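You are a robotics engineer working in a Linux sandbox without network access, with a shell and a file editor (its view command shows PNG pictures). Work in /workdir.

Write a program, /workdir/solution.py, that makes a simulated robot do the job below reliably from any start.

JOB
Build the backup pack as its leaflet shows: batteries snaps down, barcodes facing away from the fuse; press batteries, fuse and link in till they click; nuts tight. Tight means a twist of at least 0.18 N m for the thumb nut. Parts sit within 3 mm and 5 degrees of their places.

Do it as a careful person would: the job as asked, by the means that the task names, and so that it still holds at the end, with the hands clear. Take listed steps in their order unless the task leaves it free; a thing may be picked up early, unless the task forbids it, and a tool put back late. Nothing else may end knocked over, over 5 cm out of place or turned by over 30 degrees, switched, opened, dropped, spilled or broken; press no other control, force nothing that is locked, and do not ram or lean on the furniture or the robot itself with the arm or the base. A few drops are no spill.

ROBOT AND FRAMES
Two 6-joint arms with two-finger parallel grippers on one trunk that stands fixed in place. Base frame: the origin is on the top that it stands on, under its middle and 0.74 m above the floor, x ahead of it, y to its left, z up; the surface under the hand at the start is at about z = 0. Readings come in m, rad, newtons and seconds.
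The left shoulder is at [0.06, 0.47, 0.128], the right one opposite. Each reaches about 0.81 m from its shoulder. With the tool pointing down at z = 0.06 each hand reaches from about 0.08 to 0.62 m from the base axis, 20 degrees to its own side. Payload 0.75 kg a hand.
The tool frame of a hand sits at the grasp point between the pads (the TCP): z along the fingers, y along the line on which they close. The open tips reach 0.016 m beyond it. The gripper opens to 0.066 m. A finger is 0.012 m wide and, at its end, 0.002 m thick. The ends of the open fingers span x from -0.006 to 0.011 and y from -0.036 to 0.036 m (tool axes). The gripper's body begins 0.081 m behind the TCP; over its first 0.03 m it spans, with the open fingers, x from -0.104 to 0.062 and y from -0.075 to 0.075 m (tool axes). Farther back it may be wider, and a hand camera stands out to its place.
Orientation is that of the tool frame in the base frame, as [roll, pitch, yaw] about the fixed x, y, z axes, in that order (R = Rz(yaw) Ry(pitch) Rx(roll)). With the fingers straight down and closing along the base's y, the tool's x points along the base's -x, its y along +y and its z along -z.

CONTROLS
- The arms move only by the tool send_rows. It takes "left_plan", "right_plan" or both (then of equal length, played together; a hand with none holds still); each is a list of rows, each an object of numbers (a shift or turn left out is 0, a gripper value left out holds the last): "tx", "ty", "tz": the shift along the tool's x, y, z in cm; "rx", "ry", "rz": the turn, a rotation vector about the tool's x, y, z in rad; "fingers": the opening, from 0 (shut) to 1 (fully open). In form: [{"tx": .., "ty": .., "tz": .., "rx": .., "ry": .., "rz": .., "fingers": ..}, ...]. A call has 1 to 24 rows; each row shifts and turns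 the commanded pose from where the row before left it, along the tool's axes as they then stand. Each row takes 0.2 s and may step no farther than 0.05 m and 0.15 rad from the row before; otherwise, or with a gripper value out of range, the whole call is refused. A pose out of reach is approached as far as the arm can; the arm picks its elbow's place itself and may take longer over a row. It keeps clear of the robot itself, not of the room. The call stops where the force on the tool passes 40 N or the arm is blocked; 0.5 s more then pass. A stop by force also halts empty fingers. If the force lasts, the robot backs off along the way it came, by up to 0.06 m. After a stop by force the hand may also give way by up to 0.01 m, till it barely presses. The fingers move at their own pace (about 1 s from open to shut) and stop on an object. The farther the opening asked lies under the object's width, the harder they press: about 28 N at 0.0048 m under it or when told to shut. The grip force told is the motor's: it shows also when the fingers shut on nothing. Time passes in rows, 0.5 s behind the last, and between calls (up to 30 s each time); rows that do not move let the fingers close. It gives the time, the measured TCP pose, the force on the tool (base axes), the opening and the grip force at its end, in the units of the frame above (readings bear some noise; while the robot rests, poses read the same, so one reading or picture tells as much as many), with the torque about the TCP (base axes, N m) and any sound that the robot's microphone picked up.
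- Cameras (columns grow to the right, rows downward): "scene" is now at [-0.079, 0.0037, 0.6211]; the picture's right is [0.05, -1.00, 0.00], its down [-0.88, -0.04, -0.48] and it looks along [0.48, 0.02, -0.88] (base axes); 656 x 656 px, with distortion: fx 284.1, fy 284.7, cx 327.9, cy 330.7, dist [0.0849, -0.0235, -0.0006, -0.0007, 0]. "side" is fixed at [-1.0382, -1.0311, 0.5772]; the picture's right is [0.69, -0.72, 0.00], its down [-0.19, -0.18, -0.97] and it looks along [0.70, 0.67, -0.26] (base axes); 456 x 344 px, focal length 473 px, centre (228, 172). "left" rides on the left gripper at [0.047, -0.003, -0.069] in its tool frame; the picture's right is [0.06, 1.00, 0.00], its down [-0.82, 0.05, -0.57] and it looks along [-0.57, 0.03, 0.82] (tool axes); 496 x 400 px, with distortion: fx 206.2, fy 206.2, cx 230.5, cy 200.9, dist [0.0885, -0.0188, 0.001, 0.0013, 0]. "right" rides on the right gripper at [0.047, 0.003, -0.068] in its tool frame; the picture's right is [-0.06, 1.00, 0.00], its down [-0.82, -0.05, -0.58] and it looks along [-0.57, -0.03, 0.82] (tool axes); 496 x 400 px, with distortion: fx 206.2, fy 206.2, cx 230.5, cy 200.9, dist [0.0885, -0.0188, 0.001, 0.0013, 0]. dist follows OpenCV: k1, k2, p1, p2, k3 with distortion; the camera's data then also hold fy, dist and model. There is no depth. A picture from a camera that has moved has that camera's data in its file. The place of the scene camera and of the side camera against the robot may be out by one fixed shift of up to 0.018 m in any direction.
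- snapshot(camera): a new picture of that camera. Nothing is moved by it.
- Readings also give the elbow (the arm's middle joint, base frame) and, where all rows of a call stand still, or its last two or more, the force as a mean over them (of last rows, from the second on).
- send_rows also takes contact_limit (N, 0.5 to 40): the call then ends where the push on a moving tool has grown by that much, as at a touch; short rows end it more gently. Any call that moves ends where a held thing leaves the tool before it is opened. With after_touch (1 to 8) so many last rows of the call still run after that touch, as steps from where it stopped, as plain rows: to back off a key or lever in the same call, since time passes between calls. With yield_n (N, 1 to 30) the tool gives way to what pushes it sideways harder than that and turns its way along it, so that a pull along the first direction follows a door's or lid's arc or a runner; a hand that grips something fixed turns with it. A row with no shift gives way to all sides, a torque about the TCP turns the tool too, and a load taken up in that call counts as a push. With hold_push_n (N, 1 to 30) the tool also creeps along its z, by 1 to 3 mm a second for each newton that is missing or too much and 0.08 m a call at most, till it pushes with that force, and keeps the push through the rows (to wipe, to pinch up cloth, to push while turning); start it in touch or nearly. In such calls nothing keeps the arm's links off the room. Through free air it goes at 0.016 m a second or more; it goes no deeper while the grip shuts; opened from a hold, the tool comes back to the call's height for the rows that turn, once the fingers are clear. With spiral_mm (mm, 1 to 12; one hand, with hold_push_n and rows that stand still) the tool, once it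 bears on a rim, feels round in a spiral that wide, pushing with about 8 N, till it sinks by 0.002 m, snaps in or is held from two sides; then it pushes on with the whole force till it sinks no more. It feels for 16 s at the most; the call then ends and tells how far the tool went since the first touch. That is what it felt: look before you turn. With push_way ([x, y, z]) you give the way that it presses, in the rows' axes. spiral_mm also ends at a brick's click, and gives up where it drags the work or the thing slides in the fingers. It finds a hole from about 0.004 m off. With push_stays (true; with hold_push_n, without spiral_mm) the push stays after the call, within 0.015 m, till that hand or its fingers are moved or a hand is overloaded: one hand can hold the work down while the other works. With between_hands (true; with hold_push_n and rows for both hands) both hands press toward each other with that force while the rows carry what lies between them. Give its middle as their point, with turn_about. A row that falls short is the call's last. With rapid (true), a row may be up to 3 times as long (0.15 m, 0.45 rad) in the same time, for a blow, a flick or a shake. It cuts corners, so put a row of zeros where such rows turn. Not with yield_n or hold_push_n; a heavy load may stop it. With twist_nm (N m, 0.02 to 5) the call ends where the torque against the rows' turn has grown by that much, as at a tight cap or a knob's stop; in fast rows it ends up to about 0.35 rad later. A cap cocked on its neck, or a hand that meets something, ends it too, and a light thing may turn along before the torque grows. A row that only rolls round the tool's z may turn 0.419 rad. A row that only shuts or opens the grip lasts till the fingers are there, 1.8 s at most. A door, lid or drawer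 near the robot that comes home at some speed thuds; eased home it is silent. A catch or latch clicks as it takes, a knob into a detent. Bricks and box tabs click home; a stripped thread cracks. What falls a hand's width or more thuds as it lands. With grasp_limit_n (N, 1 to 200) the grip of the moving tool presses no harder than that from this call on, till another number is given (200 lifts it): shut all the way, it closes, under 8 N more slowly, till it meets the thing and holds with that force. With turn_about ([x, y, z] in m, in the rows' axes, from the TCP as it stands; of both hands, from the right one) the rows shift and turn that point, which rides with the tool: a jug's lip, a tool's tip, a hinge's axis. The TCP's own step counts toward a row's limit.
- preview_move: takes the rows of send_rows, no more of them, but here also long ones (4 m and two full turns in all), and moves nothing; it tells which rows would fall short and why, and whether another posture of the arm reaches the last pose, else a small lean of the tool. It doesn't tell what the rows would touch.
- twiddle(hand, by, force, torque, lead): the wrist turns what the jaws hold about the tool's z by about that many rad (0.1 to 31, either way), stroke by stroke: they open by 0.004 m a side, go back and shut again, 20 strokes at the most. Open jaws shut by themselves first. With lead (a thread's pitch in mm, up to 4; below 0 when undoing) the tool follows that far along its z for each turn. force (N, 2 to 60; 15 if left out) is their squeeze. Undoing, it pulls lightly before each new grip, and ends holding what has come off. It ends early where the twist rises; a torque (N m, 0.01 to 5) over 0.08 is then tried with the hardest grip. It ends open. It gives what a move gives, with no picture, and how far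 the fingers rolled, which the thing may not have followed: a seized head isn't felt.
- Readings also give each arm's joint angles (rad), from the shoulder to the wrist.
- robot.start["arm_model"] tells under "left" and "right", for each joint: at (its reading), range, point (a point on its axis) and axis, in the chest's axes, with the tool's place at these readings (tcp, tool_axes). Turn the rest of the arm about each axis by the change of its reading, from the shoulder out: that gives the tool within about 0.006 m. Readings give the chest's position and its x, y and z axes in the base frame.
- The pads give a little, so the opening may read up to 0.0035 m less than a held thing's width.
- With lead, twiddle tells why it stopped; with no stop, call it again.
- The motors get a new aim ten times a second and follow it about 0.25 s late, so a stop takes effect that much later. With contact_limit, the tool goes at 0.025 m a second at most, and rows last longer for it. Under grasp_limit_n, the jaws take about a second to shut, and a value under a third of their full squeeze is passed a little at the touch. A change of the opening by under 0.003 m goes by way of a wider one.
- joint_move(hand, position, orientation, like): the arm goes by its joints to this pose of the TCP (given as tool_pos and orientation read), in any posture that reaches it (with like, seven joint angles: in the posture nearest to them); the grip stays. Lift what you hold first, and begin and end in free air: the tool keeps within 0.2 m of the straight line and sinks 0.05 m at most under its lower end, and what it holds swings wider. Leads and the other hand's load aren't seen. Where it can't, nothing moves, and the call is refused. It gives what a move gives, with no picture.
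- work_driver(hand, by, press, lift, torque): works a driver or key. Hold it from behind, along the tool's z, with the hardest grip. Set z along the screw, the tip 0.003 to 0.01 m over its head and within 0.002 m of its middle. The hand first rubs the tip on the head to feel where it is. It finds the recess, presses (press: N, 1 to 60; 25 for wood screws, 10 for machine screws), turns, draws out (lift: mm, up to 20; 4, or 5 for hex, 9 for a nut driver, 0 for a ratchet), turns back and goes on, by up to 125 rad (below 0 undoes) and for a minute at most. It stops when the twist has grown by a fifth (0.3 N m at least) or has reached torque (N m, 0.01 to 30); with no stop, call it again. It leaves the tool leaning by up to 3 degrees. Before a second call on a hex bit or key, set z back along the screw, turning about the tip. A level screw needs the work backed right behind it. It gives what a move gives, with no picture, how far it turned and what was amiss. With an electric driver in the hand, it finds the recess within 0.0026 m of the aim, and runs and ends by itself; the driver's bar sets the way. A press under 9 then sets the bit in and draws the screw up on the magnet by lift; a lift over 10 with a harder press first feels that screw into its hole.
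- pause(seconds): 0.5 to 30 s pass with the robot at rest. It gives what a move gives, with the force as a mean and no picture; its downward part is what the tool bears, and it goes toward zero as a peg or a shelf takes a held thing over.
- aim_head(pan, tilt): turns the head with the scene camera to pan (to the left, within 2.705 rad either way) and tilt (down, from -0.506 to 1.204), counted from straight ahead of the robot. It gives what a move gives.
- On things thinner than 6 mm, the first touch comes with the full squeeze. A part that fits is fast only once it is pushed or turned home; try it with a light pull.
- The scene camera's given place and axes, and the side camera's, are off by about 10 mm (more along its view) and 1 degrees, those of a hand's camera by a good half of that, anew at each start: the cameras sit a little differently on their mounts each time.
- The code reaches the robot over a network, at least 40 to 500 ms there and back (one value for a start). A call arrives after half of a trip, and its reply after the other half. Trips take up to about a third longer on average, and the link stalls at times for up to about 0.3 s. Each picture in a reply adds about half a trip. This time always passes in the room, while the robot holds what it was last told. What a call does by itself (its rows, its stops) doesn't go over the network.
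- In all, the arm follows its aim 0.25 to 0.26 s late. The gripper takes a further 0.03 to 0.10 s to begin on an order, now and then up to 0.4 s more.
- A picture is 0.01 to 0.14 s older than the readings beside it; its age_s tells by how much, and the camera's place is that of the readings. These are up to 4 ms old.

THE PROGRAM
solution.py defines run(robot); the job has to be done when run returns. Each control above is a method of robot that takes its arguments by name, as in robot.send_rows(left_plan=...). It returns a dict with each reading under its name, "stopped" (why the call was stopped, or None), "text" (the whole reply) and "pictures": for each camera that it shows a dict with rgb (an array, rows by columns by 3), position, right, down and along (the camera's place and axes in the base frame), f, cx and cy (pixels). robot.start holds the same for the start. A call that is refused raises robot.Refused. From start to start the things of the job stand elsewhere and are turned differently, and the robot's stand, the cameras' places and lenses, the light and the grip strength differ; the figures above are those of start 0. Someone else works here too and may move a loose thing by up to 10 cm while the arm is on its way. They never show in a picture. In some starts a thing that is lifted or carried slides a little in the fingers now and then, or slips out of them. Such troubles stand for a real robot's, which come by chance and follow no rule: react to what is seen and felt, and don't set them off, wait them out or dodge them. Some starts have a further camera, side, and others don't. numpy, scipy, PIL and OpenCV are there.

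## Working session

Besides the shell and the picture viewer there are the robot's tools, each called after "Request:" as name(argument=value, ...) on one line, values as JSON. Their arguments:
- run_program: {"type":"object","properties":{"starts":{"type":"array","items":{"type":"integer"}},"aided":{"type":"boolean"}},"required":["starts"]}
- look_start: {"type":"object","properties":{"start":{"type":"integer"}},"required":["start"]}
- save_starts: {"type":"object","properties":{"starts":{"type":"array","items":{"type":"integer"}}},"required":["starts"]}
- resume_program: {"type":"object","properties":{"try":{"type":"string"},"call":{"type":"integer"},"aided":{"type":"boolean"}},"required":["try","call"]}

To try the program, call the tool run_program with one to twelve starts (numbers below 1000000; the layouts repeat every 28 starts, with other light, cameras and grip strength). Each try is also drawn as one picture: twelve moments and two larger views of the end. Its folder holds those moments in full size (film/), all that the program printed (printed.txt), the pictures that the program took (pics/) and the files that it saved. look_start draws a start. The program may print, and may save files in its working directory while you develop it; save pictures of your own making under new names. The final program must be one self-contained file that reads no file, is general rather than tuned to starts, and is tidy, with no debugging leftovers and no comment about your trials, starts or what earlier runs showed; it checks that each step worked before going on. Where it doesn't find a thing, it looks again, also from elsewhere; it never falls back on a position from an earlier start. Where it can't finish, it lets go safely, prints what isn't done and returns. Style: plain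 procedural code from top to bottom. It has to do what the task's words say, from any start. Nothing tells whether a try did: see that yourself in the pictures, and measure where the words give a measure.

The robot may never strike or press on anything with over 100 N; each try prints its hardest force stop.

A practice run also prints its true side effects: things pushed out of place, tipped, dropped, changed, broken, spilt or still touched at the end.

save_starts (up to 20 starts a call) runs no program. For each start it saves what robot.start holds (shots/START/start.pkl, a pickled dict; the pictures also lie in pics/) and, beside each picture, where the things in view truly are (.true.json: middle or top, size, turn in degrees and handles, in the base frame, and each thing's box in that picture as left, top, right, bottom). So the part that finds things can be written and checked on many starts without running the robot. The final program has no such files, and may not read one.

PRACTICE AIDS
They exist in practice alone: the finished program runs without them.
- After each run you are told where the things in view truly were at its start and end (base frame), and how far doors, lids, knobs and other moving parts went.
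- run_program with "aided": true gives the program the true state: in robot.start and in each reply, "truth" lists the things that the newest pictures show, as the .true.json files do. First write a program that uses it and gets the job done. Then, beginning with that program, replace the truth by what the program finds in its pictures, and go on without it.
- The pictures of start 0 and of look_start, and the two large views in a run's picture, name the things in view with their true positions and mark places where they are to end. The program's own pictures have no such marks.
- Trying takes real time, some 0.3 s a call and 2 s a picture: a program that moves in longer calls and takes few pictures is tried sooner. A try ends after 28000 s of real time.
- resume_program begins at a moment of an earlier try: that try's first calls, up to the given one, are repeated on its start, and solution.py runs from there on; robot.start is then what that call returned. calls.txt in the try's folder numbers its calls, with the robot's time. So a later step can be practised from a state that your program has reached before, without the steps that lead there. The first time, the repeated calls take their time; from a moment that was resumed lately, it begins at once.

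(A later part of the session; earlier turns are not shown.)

```bash
cd /workdir && ls . src dev runs && wc -l src/* && cat src/a_head.py src/b_solid.py src/c_models.py
```

```text
.:
__pycache__
dev
pics
runs
shots
solution.py
src
start0
tmp

dev:
b1.py
b2.py
b3.py
b4.py
f1.py
f2.py
k1.py
kin0.py
mk.sh
mont.py
prep.py
rec.py
s1.py
tools.py
x1.py
x2.py
x3.py
zoom.py

runs:
003_start0
004_start0
005_start4
005_start5
006_start4

src:
a_head.py
b_solid.py
c_models.py
d_vision.py
e_fingers.py
f_arm.py
g_look.py
   59 src/a_head.py
   55 src/b_solid.py
   44 src/c_models.py
  198 src/d_vision.py
   57 src/e_fingers.py
  169 src/f_arm.py
   78 src/g_look.py
  660 total
"""Builds the backup pack: batteries, clamp plate, thumb nuts, fuse and link, in the leaflet's order.

The arms' readings are some millimetres and degrees off, so every grasp and every insertion is
steered by the hand camera: the outlines of simple solid models are fitted to its pictures.
Poses are 4x4 matrices in metres. A thing's frame has x to the right, y away from the robot
and z up, with its origin under its middle.
"""
import cv2
import numpy as np
from scipy.spatial.transform import Rotation

MM = 0.001
DEG = np.pi / 180


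# ---------------------------------------------------------------- poses

def pose(shift=(0, 0, 0), turn=(0, 0, 0)):
    T = np.eye(4)
    T[:3, :3] = cv2.Rodrigues(np.array(turn, float))[0]
    T[:3, 3] = shift
    return T


def at(x=0.0, y=0.0, z=0.0, yaw=0.0):
    """A pose from millimetres and degrees."""
    return pose((x * MM, y * MM, z * MM), (0, 0, yaw * DEG))


def inv(T):
    return np.linalg.inv(T)


def carry(T, points):
    return np.asarray(points) @ T[:3, :3].T + T[:3, 3]


def turn_of(T):
    return Rotation.from_matrix(T[:3, :3]).as_rotvec()


def gap(A, B):
    """Shift and turn that lead from A to B, in A's axes."""
    D = inv(A) @ B
    return np.r_[D[:3, 3], turn_of(D)]


def yaw_of(T):
    return np.arctan2(T[1, 0], T[0, 0])


def unit(v):
    return v / np.maximum(np.linalg.norm(v, axis=-1, keepdims=True), 1e-12)


def spread(x, y, z, rx, ry, rz):
    """Standard deviations from millimetres and degrees."""
    return np.array([x * MM, y * MM, z * MM, rx * DEG, ry * DEG, rz * DEG])


# ---------------------------------------------------------------- solid models

def prism(corners, z0, z1, colour, edge):
    """An upright convex prism (mm) whose edges are rounded by `edge`."""
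    corners = np.array(corners, float) * MM
    count = len(corners)
    side = unit(np.roll(corners, -1, 0) - corners)
    out = np.c_[side[:, 1], -side[:, 0]]
    before = np.roll(out, 1, 0)
    core = corners - edge * MM * (out + before) / (1 + np.sum(out * before, 1, keepdims=True))
    points = np.r_[np.c_[core, np.full(count, (z0 + edge) * MM)],
                   np.c_[core, np.full(count, (z1 - edge) * MM)]]
    normals = np.r_[np.c_[out, np.zeros(count)], [[0, 0, -1], [0, 0, 1]]]
    offsets = np.r_[np.sum(out * corners, 1), -z0 * MM, z1 * MM]
    i = np.arange(count)
    j = (i + 1) % count
    edges = np.r_[np.c_[i, j, i, np.full(count, count)],
                  np.c_[i + count, j + count, i, np.full(count, count + 1)],
                  np.c_[j, j + count, i, j]]
    return dict(points=points, normals=normals, offsets=offsets, edges=edges, colour=colour, edge=edge * MM)


def box(x, y, width, depth, z0, z1, colour, edge=0.0):
    corners = [(x + a * width / 2, y + b * depth / 2) for a, b in ((-1, -1), (1, -1), (1, 1), (-1, 1))]
    return prism(corners, z0, z1, colour, edge)


def drum(x, y, across, z0, z1, colour, edge=0.0, sides=24):
    angles = np.arange(sides) * 2 * np.pi / sides
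    return prism(np.c_[x + across / 2 * np.cos(angles), y + across / 2 * np.sin(angles)], z0, z1, colour, edge)


def placed(T, solids):
    moved = []
    for solid in solids:
        normals = solid['normals'] @ T[:3, :3].T
        moved.append(dict(solid, points=carry(T, solid['points']), normals=normals,
                          offsets=solid['offsets'] + normals @ T[:3, 3]))
    return moved


def ray_depths(solids, eye, rays):
    """How far each ray goes till it enters each solid (inf where it misses)."""
    depths = np.full((len(rays), len(solids)), np.inf)
    for k, solid in enumerate(solids):
        slope = rays @ solid['normals'].T
        slope[np.abs(slope) < 1e-9] = 1e-9
        reach = (solid['offsets'] - solid['normals'] @ eye) / slope
        enter = np.where(slope < 0, reach, -np.inf).max(1)
        leave = np.where(slope > 0, reach, np.inf).min(1)
        hit = (enter < leave) & (enter > 0)
        depths[hit, k] = enter[hit]
    return depths


# ---------------------------------------------------------------- the things (mm)

DECK = 22.0
BOARD_TOP = 8.0
BATTERY_HEIGHT = 48.5
SHOULDER = 70.6
STUD_TOP = 85.0
PLATE_THICK = 4.0
SOCKETS = [(x, y) for y in (41, -1) for x in (44, 0, -44)]
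STUDS = [(82, 20), (-82, 20)]
FUSE_SOCKET = (-40, -49)
LINK_SOCKET = (40, -49)
HOLDERS = [(x, y) for y in (35, -20) for x in (60, 0, -60)]

PARTS = {
    'battery': [box(0, 0, 26.1, 16.9, 0, BATTERY_HEIGHT, 'teal', 1.9)],
    'plate': [box(0, 0, 192, 54, 0, PLATE_THICK, 'light', 0.5), box(0, 0, 59.6, 14, PLATE_THICK, 23, 'dark', 2)],
    'nut': [drum(0, 0, 27, 0, 15, 'yellow', 1.2)],
    'fuse': [box(0, 0, 31.8, 13.8, 10, 34, 'yellow', 2), box(0, 0, 26, 10, 0, 10, 'foot')],
    'link': [drum(0, 0, 22, 12, 37, 'red', 2), drum(0, 0, 14, 0, 12, 'foot')],
}

STANDS = {
    'base': ([box(0, 0, 210, 140, 0, DECK, 'light', 2.5),
              box(*FUSE_SOCKET, 34.7, 18.2, DECK, DECK + 9.8, 'dark'),
              drum(*LINK_SOCKET, 23.1, DECK, DECK + 11.7, 'dark')]
             + [box(x, y, 35.1, 25.6, DECK, DECK + 11.7, 'dark') for x, y in SOCKETS]
             + [drum(x, y, 12, DECK, SHOULDER, 'steel', sides=6) for x, y in STUDS]
             + [drum(x, y, 6, SHOULDER, STUD_TOP, 'steel', sides=6) for x, y in STUDS]),
    'battery board': ([box(0, 0, 200, 140, 0, BOARD_TOP, 'board')]
                      + [box(x, y, 36.4, 27, BOARD_TOP, 20.5, 'dark') for x, y in HOLDERS]),
    'parts board': [box(0, 0, 200, 140, 0, BOARD_TOP, 'board'),
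                    box(-70, -32, 36.4, 19.8, BOARD_TOP, 16.5, 'dark'),
                    drum(-18, -32, 24.2, BOARD_TOP, 19, 'dark')],
}

# Where the parts are kept on their boards.
STOCK = {
    'battery board': [('battery', at(x, y, BOARD_TOP)) for x, y in HOLDERS],
    'parts board': [('plate', at(0, 32.7, 16)), ('nut', at(30, -32, BOARD_TOP)), ('nut', at(77, -32, BOARD_TOP)),
                    ('fuse', at(-70, -32, BOARD_TOP)), ('link', at(-18, -32, BOARD_TOP))],
}
```

```bash
cd /workdir && cat src/d_vision.py src/e_fingers.py
```

```text
# ---------------------------------------------------------------- fitting outlines to pictures

# For each colour, the mix of red, green and blue in which it stands out from its surroundings.
CHANNELS = {'dark': (-0.33, -0.34, -0.33), 'light': (0.33, 0.34, 0.33), 'teal': (-1.6, 0.8, 0.8),
            'yellow': (0.7, 0.4, -1.1), 'red': (1.3, -0.9, -0.4)}


def view_of(picture, width=None):
    """A picture made ready for fitting: grey is made neutral and of brightness one."""
    rgb = picture['rgb'].astype(np.float32)
    pixels = rgb[::4, ::4].reshape(-1, 3)
    light = pixels.mean(1)
    grey = (np.ptp(pixels, axis=1) < 0.25 * light) & (light > 0.6 * np.percentile(light, 80))
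    rgb = rgb / np.maximum(np.median(pixels[grey] if grey.sum() > 50 else pixels, axis=0), 1)
    smooth = cv2.GaussianBlur(rgb, (0, 0), 0.7)
    camera = np.eye(4)
    camera[:3] = np.c_[picture['right'], picture['down'], picture['along'], picture['position']]
    camera[:3, :3] = Rotation.from_matrix(camera[:3, :3]).as_matrix()
    return dict(rgb=rgb, camera=camera, width=width, hidden=np.zeros(rgb.shape[:2], np.uint8),
                focal=np.array([picture['f'], picture.get('fy', picture['f'])]),
                centre=np.array([picture['cx'], picture['cy']]) - 0.5,
                dist=np.array(picture.get('dist', np.zeros(5)), float),
                channels={name: smooth @ np.float32(mix) for name, mix in CHANNELS.items()})


def project(view, points):
    """Pixels of points given in the camera's axes."""
    depth = np.maximum(points[..., 2], 0.003)
    x, y = points[..., 0] / depth, points[..., 1] / depth
    k1, k2, p1, p2, k3 = view['dist']
    r2 = np.minimum(x * x + y * y, 3.0)
    scale = 1 + r2 * (k1 + r2 * (k2 + r2 * k3))
    u = x * scale + 2 * p1 * x * y + p2 * (r2 + 2 * x * x)
    v = y * scale + 2 * p2 * x * y + p1 * (r2 + 2 * y * y)
    return np.stack([u, v], -1) * view['focal'] + view['centre']


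def rays_of(view, pixels):
    """Directions of pixels in the camera's axes."""
    pixels = np.array(pixels, float).reshape(-1, 2)
    rays = np.c_[(pixels - view['centre']) / view['focal'], np.ones(len(pixels))]
    for _ in range(12):
        rays[:, :2] += 0.8 * (pixels - project(view, rays)) / view['focal']
    return unit(rays)


def sample(image, pixels):
    pixels = pixels.astype(np.float32)
    flat = pixels.reshape(len(pixels), -1, 2)
    values = cv2.remap(image, flat[..., 0], flat[..., 1], cv2.INTER_LINEAR, borderMode=cv2.BORDER_REPLICATE)
    return values.reshape(pixels.shape[:-1] + image.shape[2:])


def in_sight(view, pixels, margin=3):
    rows, columns = view['hidden'].shape
    u, v = np.round(pixels).astype(int).T
    inside = (u >= margin) & (u < columns - margin) & (v >= margin) & (v < rows - margin)
    return inside & (view['hidden'][v.clip(0, rows - 1), u.clip(0, columns - 1)] == 0)


def outline(view, T, solids, others=(), spacing=3.0):
    """Points on the visible outline of the solids, whose frame lies at T in the camera's axes.

    `others` are solids in the same frame that only hide or back them.
    """
    eye = inv(T)[:3, 3]
    pixel = 1 / view['focal'][0]
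    parts = []
    for k, solid in enumerate(solids):
        if solid['colour'] not in CHANNELS:
            continue
        front = solid['normals'] @ eye > solid['offsets'] - solid['edge']
        edges = solid['edges'][front[solid['edges'][:, 2]] != front[solid['edges'][:, 3]]]
        a, b = solid['points'][edges[:, 0]], solid['points'][edges[:, 1]]
        length = np.linalg.norm(b - a, axis=1) / np.linalg.norm((a + b) / 2 - eye, axis=1)
        counts = np.maximum(1, np.round(length / pixel / spacing)).astype(int)
        which = np.repeat(np.arange(len(edges)), counts)
        share = (np.arange(len(which)) - np.repeat(np.cumsum(counts) - counts, counts) + 0.5) / counts[which]
        points = a[which] + share[:, None] * (b - a)[which]
        along = unit(b - a)[which]
        out = unit(np.cross(along, points - eye))
        out *= np.sign(np.sum(out * (points - solid['points'].mean(0)), 1))[:, None]
        parts.append((points + solid['edge'] * out, along, out, np.full(len(which), k), edges[which, :2], share))
    points, along, out, owner, ends, share = (np.concatenate(p) for p in zip(*parts))
    keep = in_sight(view, project(view, carry(T, points))) & (carry(T, points)[:, 2] > 0.02)
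    points, along, out, owner, ends, share = (v[keep] for v in (points, along, out, owner, ends, share))
    every = list(solids) + list(others)
    colours = np.array([solid['colour'] for solid in every])
    far = np.linalg.norm(points - eye, axis=1)
    depths = []
    for aside in (-0.3, -2.5, 3.0):
        found = ray_depths(every, eye, unit(points + aside * pixel * far[:, None] * out - eye))
        found[np.arange(len(points)), owner] = np.inf
        depths.append(found)
    behind = np.where(np.isfinite(depths[2].min(1)), colours[depths[2].argmin(1)], 'table')
    own = colours[owner]
    keep = ((depths[0].min(1) > far - 0.7 * MM) & (depths[1].min(1) > far - 4 * MM)
            & (depths[2].min(1) > far - 4 * MM - 6 * pixel * far) & (behind != own)
            & ~(np.isin(own, ('dark', 'light')) & np.isin(behind, ('teal', 'yellow', 'red', 'clutter'))))
    return dict(points=points[keep], along=along[keep], out=out[keep], colour=own[keep],
                owner=owner[keep], ends=ends[keep], share=share[keep])


def in_picture(view, T, marks):
    """Pixels of outline points, and the outward normals there."""
    pixels = project(view, carry(T, marks['points']))
    along = unit(project(view, carry(T, marks['points'] + 1e-4 * marks['along'])) - pixels)
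    out = project(view, carry(T, marks['points'] + 1e-4 * marks['out'])) - pixels
    return pixels, unit(out - along * np.sum(out * along, 1, keepdims=True))


def find_edges(view, pixels, normals, colours, reach):
    """Along each normal: the way to the nearest strong edge of the right kind, and its strength."""
    steps = np.arange(-reach - 1.5, reach + 1.51, 0.5)
    along = normals[:, ::-1] * [1, -1]
    grid = (pixels[:, None, None] + steps[None, :, None, None] * normals[:, None, None]
            + np.array([-1.2, 0, 1.2])[None, None, :, None] * along[:, None, None])
    profile = np.zeros(grid.shape[:2])
    for colour in set(colours):
        profile[colours == colour] = sample(view['channels'][colour], grid[colours == colour]).mean(2)
    fall = profile[:, :-4] - profile[:, 4:]
    steps = steps[3:-3]
    left, middle, right = fall[:, :-2], fall[:, 1:-1], fall[:, 2:]
    peaks = np.where((middle >= left) & (middle > right), middle, 0)
    best = np.argmax(peaks * np.exp(-0.5 * (steps / max(reach, 2.5)) ** 2), 1)
    i = np.arange(len(pixels)), best
    fine = 0.5 * (left[i] - right[i]) / np.minimum(left[i] - 2 * middle[i] + right[i], -1e-6)
    return steps[best] + 0.5 * np.clip(fine, -1, 1), peaks[i]


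def edge_equations(view, T, marks, reach):
    """Linear equations for the small move of a frame that lays its outline on the picture's edges."""
    pixels, normals = in_picture(view, T, marks)
    miss, strength = find_edges(view, pixels, normals, marks['colour'], reach)
    slope = np.stack([np.sum((project(view, carry(T, marks['points'] + 1e-5 * axis)) - pixels) * normals, 1) / 1e-5
                      for axis in np.eye(3)], 1)
    return np.c_[slope, np.cross(marks['points'], slope)], miss, np.clip(strength / 0.12 - 0.15, 0, 1)


def solve_step(J, miss, trust, reach, pull, sigma):
    """A robust least-squares step, drawn toward `pull` with the standard deviations `sigma`."""
    step = np.zeros(J.shape[1])
    prior = np.diag(1 / np.asarray(sigma) ** 2)
    for soft in (0.6, 0.35, 0.25):
        weight = trust / (1 + ((miss - J @ step) / (soft * reach)) ** 2) ** 2 / (0.5 * reach + 0.5) ** 2
        normal = J.T @ (J * weight[:, None]) + prior
        step = np.linalg.solve(normal, J.T @ (weight * miss) + prior @ pull)
    return step


def fit(view, T, solids, sigma, others=(), reaches=(8, 5, 3, 2, 2), expected=None):
    """Refines T, the pose of the solids in the camera's axes. `others` stay put in those axes.

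    Returns the pose, the share of the outline that lies on an edge, and the number of such points.
    """
    expected = T if expected is None else expected
    for reach in reaches:
        marks = outline(view, T, solids, placed(inv(T), others))
        if len(marks['points']) < 8:
            return T, 0.0, 0
        J, miss, trust = edge_equations(view, T, marks, reach)
        step = solve_step(J, miss, trust, reach, gap(T, expected), sigma)
        T = T @ pose(step[:3], step[3:])
    good = (np.abs(miss - J @ step) < 1.0) & (trust > 0.25)
    return T, good.mean(), int(good.sum())


def search(view, T, solids, sigma, others=(), radius=0.025, yaws=(-6, 0, 6), tries=4):
    """Like fit, from a rough guess: the outline is first slid and turned in its own plane."""
    stride = 2.5 * np.linalg.norm(T[:3, 3]) / view['focal'][0]
    steps = np.arange(-radius, radius + stride / 2, stride)
    shifts = np.stack(np.meshgrid(steps, steps, [0.0]), -1)[:, :, 0] @ T[:3, :3].T
    slopes = {}
    candidates = []
    for yaw in yaws:
        turned = T @ at(yaw=yaw)
        marks = outline(view, turned, solids, placed(inv(turned), others), spacing=5)
        if len(marks['points']) < 8:
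            continue
        normals = in_picture(view, turned, marks)[1]
        points = carry(turned, marks['points']).astype(np.float32)
        score = np.zeros(shifts.shape[:2], np.float32)
        for colour in set(marks['colour']):
            if colour not in slopes:
                soft = cv2.GaussianBlur(view['channels'][colour], (0, 0), 1.5)
                slope = np.dstack(np.gradient(soft)[::-1]) * (view['hidden'] == 0)[..., None]
                slopes[colour] = slope / (np.linalg.norm(slope, axis=2, keepdims=True) + 0.03)
                slopes[colour][[0, -1]] = slopes[colour][:, [0, -1]] = 0
            own = marks['colour'] == colour
            found = sample(slopes[colour], project(view, points[own, None, None] + shifts.astype(np.float32)))
            score -= np.einsum('nijk,nk->ij', found, normals[own]) / len(points)
        for row, column in np.argwhere(score == cv2.dilate(score, np.ones((5, 5)))):
            candidates.append((score[row, column], pose(shifts[row, column]) @ turned))
    candidates.sort(key=lambda c: -c[0])
    fits = [fit(view, start, solids, sigma, others, reaches=(8, 6, 4, 3, 2, 2)) for _, start in candidates[:tries]]
    return max(fits, key=lambda f: f[1] ** 2 * np.sqrt(f[2]), default=(T, 0.0, 0))


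# ---------------------------------------------------------------- the fingers in the hand's pictures

# Outline edges of a finger in the tool's axes (mm, y counted from its pad), and the side that is free.
FINGER_EDGES = [((-2.6, 0.1, 13.6), (-23.1, 5.8, -43.2), (-1, 0, 0), 40),
                ((8.4, 2.7, 14.2), (15.9, 18.6, -22.6), (1, 0, 1), 40),
                ((0.2, -0.1, 16.0), (6.1, -0.05, 16.0), (0, 0, 1), 10)]
FINGER_SHADES = [[(-1.7, 0, 16), (8, 0, 16), (8, 1.9, 16), (17.4, 21.8, -30), (10, 25, -52), (-26, 6.6, -51)],
                 [(14.8, 2, -17), (14.8, 100, -17), (-26, 75, -51), (-26, 6.6, -51)]]


def finger_points(points, width, side):
    return (np.array(points, float) * MM + [0, width / 2, 0]) * [1, side, 1]


def finger_marks(width):
    parts = []
    for side in (1, -1):
        for a, b, out, count in FINGER_EDGES:
            a, b = finger_points([a, b], width, side)
            parts.append((np.linspace(a, b, count), np.tile(unit(b - a), (count, 1)), np.tile(out, (count, 1))))
    points, along, out = (np.concatenate(p) for p in zip(*parts))
    return dict(points=points, along=along, out=out.astype(float), colour=np.full(len(points), 'dark'))


def fit_mount(views, given):
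    """The camera's true pose in the tool's axes, from the fingers' outlines, and the share that fits."""
    best = (given, 0.0)
    for guess in [(0, 0, 0), (6, 0, 0), (-6, 0, 0), (0, 6, 0), (0, -6, 0)]:
        for depth in (0, 10, -10):
            T = inv(given @ at(guess[0], guess[1], depth))
            for reach in (25, 18, 12, 8, 5, 3, 2, 2):
                equations = []
                for view in views:
                    marks = finger_marks(view['width'])
                    J, miss, trust = edge_equations(view, T, marks, reach)
                    equations.append((J, miss, trust * in_sight(view, in_picture(view, T, marks)[0])))
                J, miss, trust = (np.concatenate(e) for e in zip(*equations))
                step = solve_step(J, miss, trust, reach, gap(T, inv(given)), spread(6, 4, 6, 0.4, 0.4, 0.4))
                T = T @ pose(step[:3], step[3:])
            share = np.mean((np.abs(miss) < 1) & (trust > 0.2))
            if share > best[1]:
                best = (inv(T), share)
            if share > 0.9:
                return best
    return best


def hide_fingers(view, mount):
    for side in (1, -1):
        for shade in FINGER_SHADES:
            corners = finger_points(shade, view['width'], side)
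            rim = np.concatenate([np.linspace(a, b, 12) for a, b in zip(corners, np.roll(corners, -1, 0))])
            pixels = project(view, carry(inv(mount), rim))
            cv2.fillPoly(view['hidden'], [np.round(pixels.clip(-3000, 3000)).astype(np.int32)], 1)
    view['hidden'] = cv2.dilate(view['hidden'], cv2.getStructuringElement(cv2.MORPH_ELLIPSE, (7, 7)))
```

```bash
cd /workdir && cat src/f_arm.py src/g_look.py dev/x3.py dev/rec.py dev/mk.sh
```

```text
# ---------------------------------------------------------------- the arms

UPPER_ARM = np.array([0.05955, 0.3])
FOREARM = 0.3
WRIST_TO_TOOL = 0.1997
FULL_OPENING = 0.066
SIDE = {'right': 1, 'left': -1}
# Half the width of each joint's dead band (rad), before it has been felt.
SLACK = np.array([0.006, 0.012, 0.009, 0.005, 0.004, 0.007])


class Trouble(Exception):
    """A step that could not be done."""


def about(axis, angle):
    return pose(turn=np.eye(3)[axis] * angle)


def forward(hand, q):
    side = SIDE[hand]
    return (pose((0.06, -0.47 * side, 0.128)) @ about(2, side * q[0]) @ about(1, q[1])
            @ pose((UPPER_ARM[0], 0, UPPER_ARM[1])) @ about(1, q[2] - np.pi / 2) @ pose((FOREARM, 0, 0))
            @ about(0, side * q[3]) @ about(1, q[4]) @ pose((WRIST_TO_TOOL, 0, 0))
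            @ about(0, side * q[5]) @ about(1, np.pi / 2))


def inverse(hand, T):
    """Joint angles for a tool pose; an arm that can't reach it comes out stretched."""
    side = SIDE[hand]
    wrist = T[:3, 3] - WRIST_TO_TOOL * T[:3, 2] - (0.06, -0.47 * side, 0.128)
    upper, far = np.linalg.norm(UPPER_ARM), np.linalg.norm(wrist)
    kink = np.arctan2(*UPPER_ARM)
    bend = np.arccos(np.clip((far ** 2 - upper ** 2 - FOREARM ** 2) / (2 * upper * FOREARM), -1, 1))
    lean = np.arctan2(np.hypot(*wrist[:2]), wrist[2]) - np.arctan2(FOREARM * np.sin(bend), upper + FOREARM * np.cos(bend))
    swing = np.arctan2(wrist[1], wrist[0])
    M = inv(about(2, swing) @ about(1, lean + bend - np.pi / 2)) @ T @ about(1, -np.pi / 2)
    return np.array([side * swing, lean - kink, bend + kink, side * np.arctan2(M[1, 0], -M[2, 0]),
                     np.arccos(np.clip(M[0, 0], -1, 1)), side * np.arctan2(M[0, 1], M[0, 2])])


def new_arm(robot, hand):
    arm = dict(robot=robot, hand=hand, band=np.c_[np.zeros(6), SLACK],
               doubt=np.tile(np.diag([0.01 ** 2, 0.003 ** 2]), (6, 1, 1)),
               shift=np.zeros(3), skew=np.eye(3), held=None, heard='')
    take_reading(arm, robot.start)
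    arm['aim'] = arm['read'].copy()
    return arm


def take_reading(arm, reply):
    hand = arm['hand']
    arm['read'] = pose(reply[hand + '_tool_pos'])
    arm['read'][:3, :3] = Rotation.from_euler('xyz', reply[hand + '_orientation']).as_matrix()
    arm['joints'] = inverse(hand, arm['read'])
    arm['width'] = reply[hand + '_grip_width']
    arm['force'] = np.array(reply[hand + '_contact_force'])
    arm['reply'] = reply


def tool(arm):
    """Where the tool truly is: the reading, put right by what its camera last saw."""
    T = pose(arm['read'][:3, 3] + arm['shift'])
    T[:3, :3] = arm['skew'] @ arm['read'][:3, :3]
    return T


def as_read(arm, T):
    read = pose(T[:3, 3] - arm['shift'])
    read[:3, :3] = arm['skew'].T @ T[:3, :3]
    return read


def lose_aim(arm):
    """After a call that set the arm's aim by itself, takes it to be where the arm rests."""
    arm['aim'] = forward(arm['hand'], arm['joints'] - arm['band'][:, 0])
    arm['doubt'][:, 0, 0] += 0.015 ** 2


def send(arm, rows, **options):
    """Plays rows. Returns whether all of them ran."""
    for first in range(0, len(rows), 24):
        reply = arm['robot'].send_rows(**{arm['hand'] + '_plan': rows[first:first + 24]}, **options)
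        take_reading(arm, reply)
        if reply['stopped'] or 'out of reach' in reply['text']:
            lose_aim(arm)
            return False
    return True


def rows_through(arm, aims):
    """Rows that lead the arm's aim through these poses."""
    rows = []
    for aim in aims:
        while True:
            step = gap(arm['aim'], aim)
            size = max(np.linalg.norm(step[:3]) / 0.048, np.linalg.norm(step[3:]) / 0.145, 1.0)
            step /= size
            rows.append(dict(zip(('tx', 'ty', 'tz', 'rx', 'ry', 'rz'), (step * [100, 100, 100, 1, 1, 1]).tolist())))
            arm['aim'] = arm['aim'] @ pose(step[:3], step[3:])
            if size == 1.0:
                break
    return rows


def joint_path(arm, goals, stride):
    """Joint angles along straight lines through true tool poses, about `stride` apart."""
    hand = arm['hand']
    path = []
    start, start_q = arm['read'], arm['joints']
    for goal in goals:
        goal = as_read(arm, goal)
        goal_q = inverse(hand, goal)
        roll = SIDE[hand] * np.array([start_q[5], goal_q[5]])
        A, B = start @ about(2, -roll[0]), goal @ about(2, -roll[1])
        way = gap(A, B)
        turn = np.linalg.norm(way[3:] + [0, 0, roll[1] - roll[0]])
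        count = int(max(np.linalg.norm(way[:3]) / stride, turn / 0.125)) + 1
        for t in np.arange(1, count + 1) / count:
            path.append(inverse(hand, A @ pose(t * way[:3], t * way[3:]) @ about(2, roll[0] + t * (roll[1] - roll[0]))))
        start, start_q = goal, goal_q
    return path


def feel_bands(arm, before, last_way):
    """Learns each joint's sag and dead band from where it came to rest (a small Kalman filter)."""
    moved = arm['joints'] - before
    error = arm['joints'] - inverse(arm['hand'], arm['aim'])
    travel = np.linalg.norm(moved[:3])
    for j in range(6):
        arm['doubt'][j] += np.diag([0.0005 ** 2 + (0.03 * travel) ** 2 + (0.003 * moved[j]) ** 2,
                                    0.0004 ** 2 + (0.005 * travel) ** 2])
        if last_way[j] == 0:
            continue
        stuck = moved[j] * last_way[j] < 0.0006 and abs(moved[j]) < 0.002
        H = np.array([1, -last_way[j]])
        surprise = error[j] - H @ arm['band'][j] - (0.002 * last_way[j] if stuck else 0)
        gain = arm['doubt'][j] @ H / (H @ arm['doubt'][j] @ H + 0.001 ** 2)
        arm['band'][j] += gain * surprise
        arm['doubt'][j] -= np.outer(gain, H @ arm['doubt'][j])
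    arm['band'][:, 1] = np.clip(arm['band'][:, 1], 0.3 * SLACK, 2.5 * SLACK)


def move(arm, *goals, stride=0.03, width=None, free=True):
    """Moves the tool through true poses, leading each joint by its dead band.

    With free=False the tool may meet something, so nothing is learned from where it ends.
    """
    before = last = arm['joints']
    way = np.zeros(6)
    aims = []
    for q in joint_path(arm, goals, stride):
        turning = np.abs(q - last) > 0.0008
        way = np.where(turning, np.sign(q - last), way)
        last = np.where(turning, q, last)
        aims.append(forward(arm['hand'], q - arm['band'][:, 0] + way * arm['band'][:, 1]))
    rows = rows_through(arm, aims + aims[-1:])
    if width is not None:
        rows[0]['fingers'] = min(width / FULL_OPENING, 1.0)
    done = send(arm, rows)
    if done and free:
        feel_bands(arm, before, way)
    return done


def grip(arm, width):
    send(arm, [dict(fingers=min(width / FULL_OPENING, 1.0))])


# ---------------------------------------------------------------- looking

def upright(x, y, yaw, z=0.0):
    return pose((x, y, z), (0, 0, yaw))


def solids_of(world, stand):
    """A stand with the parts that are on it."""
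    return STANDS[stand] + [s for part in world['parts'] if part['on'] == stand
                            for s in placed(part['at'], PARTS[part['kind']])]


def scene_view(robot):
    return view_of(robot.snapshot(camera='scene')['pictures']['scene'])


def find_stand(view, world, stand, around, radius=0.13):
    """A stand's pose from the scene camera, or None."""
    T, share, count = search(view, inv(view['camera']) @ around, solids_of(world, stand),
                             spread(30, 30, 15, 0.7, 0.7, 10), radius=radius, yaws=range(-42, 43, 7), tries=6)
    if share < 0.5:
        return None
    eye, found = view['camera'][:3, 3], view['camera'] @ T
    spot = eye + (found[:3, 3] - eye) * eye[2] / (eye[2] - found[2, 3])
    return upright(spot[0], spot[1], yaw_of(found))


def hand_view(arm):
    hand = arm['hand']
    view = view_of(arm['robot'].snapshot(camera=hand)['pictures'][hand], arm['width'])
    if 'mount' in arm:
        hide_fingers(view, arm['mount'])
    return view


def camera_pose(arm):
    return tool(arm) @ arm['mount']


def calibrate(arm):
    """Finds how the hand's camera sits on its mount."""
    arm.pop('mount', None)
    views = []
    for width in (0.025, FULL_OPENING):
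        grip(arm, width)
        views.append(hand_view(arm))
    mount, share = fit_mount(views, inv(arm['read']) @ views[-1]['camera'])
    arm['mount'] = mount
    return share


def held_solids(arm):
    """What the hand holds, in its camera's axes."""
    if arm['held'] is None:
        return []
    solids = placed(inv(arm['mount']) @ arm['held']['at'], PARTS[arm['held']['kind']])
    return [dict(solid, colour='clutter') for solid in solids]


def sight_stand(arm, view, world, stand, radius=0.0):
    """Puts the arm's reading right from its picture of a stand. Returns whether the stand was seen."""
    guess = inv(camera_pose(arm)) @ world[stand]
    solids, others = solids_of(world, stand), held_solids(arm)
    T, share, count = guess, 0.0, 0
    if not radius:
        T, share, count = fit(view, guess, solids, spread(3, 3, 3, 1, 1, 1), others)
    if share < 0.75:
        found = search(view, guess, solids, spread(15, 15, 10, 4, 4, 4), others, radius or 0.02)
        T, share, count = max((T, share, count), found, key=lambda f: f[1])
    log('sight', stand, share, count, gap(guess, T) / spread(1, 1, 1, 1, 1, 1), view=view, T=T, solids=solids, others=others)
    if share < 0.6 or count < 40:
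        return False
    true = world[stand] @ inv(T) @ inv(arm['mount'])
    arm['shift'] = true[:3, 3] - arm['read'][:3, 3]
    arm['skew'] = true[:3, :3] @ arm['read'][:3, :3].T
    return True

HAND = np.array([[0, -1, 0, 0], [-1, 0, 0, 0.0025], [0, 0, -1, 0], [0, 0, 0, 1.0]])
def err(arm,T,tag): log(tag,'err',gap(T,tool(arm))/spread(1,1,1,1,1,1),'F',arm['force'],'w',arm['width']*1000,'band',arm['band'].T.ravel()*1000)
def run(robot):
    world=dict(parts=[dict(kind=k,on=s,at=T) for s in STOCK for k,T in STOCK[s]])
    v=view_of(robot.start['pictures']['scene'])
    for st,y in(('base',0),('battery board',0.28),('parts board',-0.24)):
        world[st]=find_stand(v,world,st,upright(0.16,y,-90*DEG))
    L,R=new_arm(robot,'left'),new_arm(robot,'right')
    move(R,upright(0.28,-0.3,-90*DEG,0.2)@HAND)
    move(L,upright(0.26,0.3,-90*DEG,0.16)@HAND)
    log('calib',calibrate(L))
    for k,sock in((0,0),(2,1),(4,2)):
        part=world['parts'][k]
        P=world['battery board']@part['at']
        for z,rad in((110,0.04),(80,0)):
            T=P@at(0,0,z)@HAND; move(L,T,width=0.042); err(L,T,'hover')
            v=hand_view(L); sight_stand(L,v,world,'battery board',rad); err(L,T,'seen')
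        move(L,T); err(L,T,'again')
        T=P@at(0,0,46)@HAND; move(L,T,stride=0.012); err(L,T,'down')
        v=hand_view(L); sight_stand(L,v,world,'battery board'); err(L,T,'seen')
        grip(L,0); err(L,T,'shut')
        v=hand_view(L); sight_stand(L,v,world,'battery board'); err(L,T,'seen')
        L['held']=dict(kind='battery',at=inv(tool(L))@P); part['on']='hand'
        def inhand(v):
            g=inv(L['mount'])@L['held']['at']
            T,q,n=fit(v,g,PARTS['battery'],spread(1,2,2,4,1.5,1.5))
            L['held']['at']=L['mount']@T
            log('held',q,n,gap(at(0,0,46)@HAND,inv(L['held']['at']))/spread(1,1,1,1,1,1),view=v,T=T,solids=PARTS['battery'])
        move(L,P@at(0,0,75)@HAND,P@at(0,0,140)@HAND,stride=0.02)
        inhand(hand_view(L))
        S=world['base']@at(*SOCKETS[sock],DECK)
        move(L,S@at(0,0,80)@inv(L['held']['at']))
        for z,rad in((50,0.04),(25,0),(16,0),(16,0)):
            T=S@at(0,0,z)@inv(L['held']['at']); move(L,T,stride=0.015); err(L,T,'hover')
            v=hand_view(L); sight_stand(L,v,world,'base',rad); inhand(v)
            log('bat-socket',gap(S,tool(L)@L['held']['at'])/spread(1,1,1,1,1,1))
        for z in(10,5,0,-5,-10,-20):
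            T=S@at(0,0,z)@inv(L['held']['at']); move(L,T,stride=0.004,free=False)
            log('push',z,gap(S,tool(L)@L['held']['at'])/spread(1,1,1,1,1,1),L['force'],L['reply']['left_moment'],(L['joints']-inverse('left',L['aim']))*1000)
        v=hand_view(L); sight_stand(L,v,world,'base'); inhand(v)
        log('bat-socket',gap(S,tool(L)@L['held']['at'])/spread(1,1,1,1,1,1))
        for f in (10,18,26):
            send(L,[{}]*8,hold_push_n=f)
            log('push',f,gap(S,tool(L)@L['held']['at'])/spread(1,1,1,1,1,1),L['force'])
        send(L,[{}]*2); log('after',gap(S,tool(L)@L['held']['at'])/spread(1,1,1,1,1,1),L['force'])
        v=hand_view(L); sight_stand(L,v,world,'base'); inhand(v)
        log('bat-socket',gap(S,tool(L)@L['held']['at'])/spread(1,1,1,1,1,1))
        lose_aim(L)
        grip(L,0.034); L['held']=None; part.update(on='base',at=at(*SOCKETS[sock],DECK))
        T=S@at(0,0,120)@HAND; move(L,T,stride=0.015); err(L,T,'up')
        v=hand_view(L); sight_stand(L,v,world,'base')
        move(L,P@at(0,0,130)@HAND)


# ---- development only: record every call ----
import pickle as _pk, os as _os
np.set_printoptions(precision=2, suppress=True, linewidth=200)
_N = [0]
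def log(*a, view=None, T=None, solids=None, others=(), more=()):
    tag = ''
    if view is not None:
        _N[0] += 1; tag = '[%03d]' % _N[0]; s = 1.5
        i = np.clip(view['rgb'][:, :, ::-1] * 0.5, 0, 1) ** 0.7 * 255
        i = cv2.resize(i.astype(np.uint8), None, fx=s, fy=s, interpolation=cv2.INTER_CUBIC)
        for (Tk, sk, ok), c in zip([(T, solids, others)] + list(more), [(0, 255, 0), (255, 0, 255), (0, 255, 255)]):
            if Tk is None: continue
            m = outline(view, Tk, sk, placed(inv(Tk), ok))
            for u, v in (project(view, carry(Tk, m['points'])) + 0.5) * s - 0.5:
                cv2.circle(i, (int(round(u * 8)), int(round(v * 8))), 5, c, -1, cv2.LINE_AA, 3)
        if view['width'] is not None: i = cv2.rotate(i, cv2.ROTATE_180)
        cv2.imwrite('v%03d.jpg' % _N[0], i, [cv2.IMWRITE_JPEG_QUALITY, 92])
        REC.note('view', n=_N[0], what=a, T=T, solids=solids, others=others, width=view['width'], hidden=np.packbits(view['hidden']), more=more)
    print('%4d %6.1f' % (REC.n, REC.clock), tag, *[round(float(x), 3) if isinstance(x, (float, np.floating)) else x for x in a], flush=True)
class _Rec:
    def __init__(s, robot):
        s._r = robot; s.start = robot.start; s.Refused = robot.Refused; s.log = [('start', {}, s._pack(robot.start))]; s.n = 0; s.clock = 0
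    def _pack(s, r):
        r = dict(r); pics = {}
        for c, p in r.get('pictures', {}).items():
            p = dict(p); p['png'] = cv2.imencode('.png', p.pop('rgb'), [cv2.IMWRITE_PNG_COMPRESSION, 1])[1]; pics[c] = p
        r['pictures'] = pics
        return r
    def note(s, kind, **kw):
        s.log.append(('note', dict(kw, kind=kind), {}))
    def __getattr__(s, n):
        def f(**kw):
            r = getattr(s._r, n)(**kw); s.log.append((n, kw, s._pack(r))); s.n += 1; s.clock = r.get('clock', s.clock)
            extra = [l for l in r['text'].split('\n') if not l.startswith(('clock', 'left_', 'right_', 'chest', 'head pan', 'taken', 'left joints', 'right joints'))]
            if extra or r.get('stopped'): print('%4d %6.1f   >' % (s.n, s.clock), n, r.get('stopped'), extra, flush=True)
            return r
        return f
_run = run
REC = None
def run(robot):
    global REC
    REC = _Rec(robot)
    try:
        _run(REC)
    finally:
        _pk.dump(REC.log, open('log.pkl', 'wb'))
#!/bin/bash
cd /workdir; cat src/[a-g]_*.py dev/$1 dev/rec.py > solution.py; python3 -m py_compile solution.py
```

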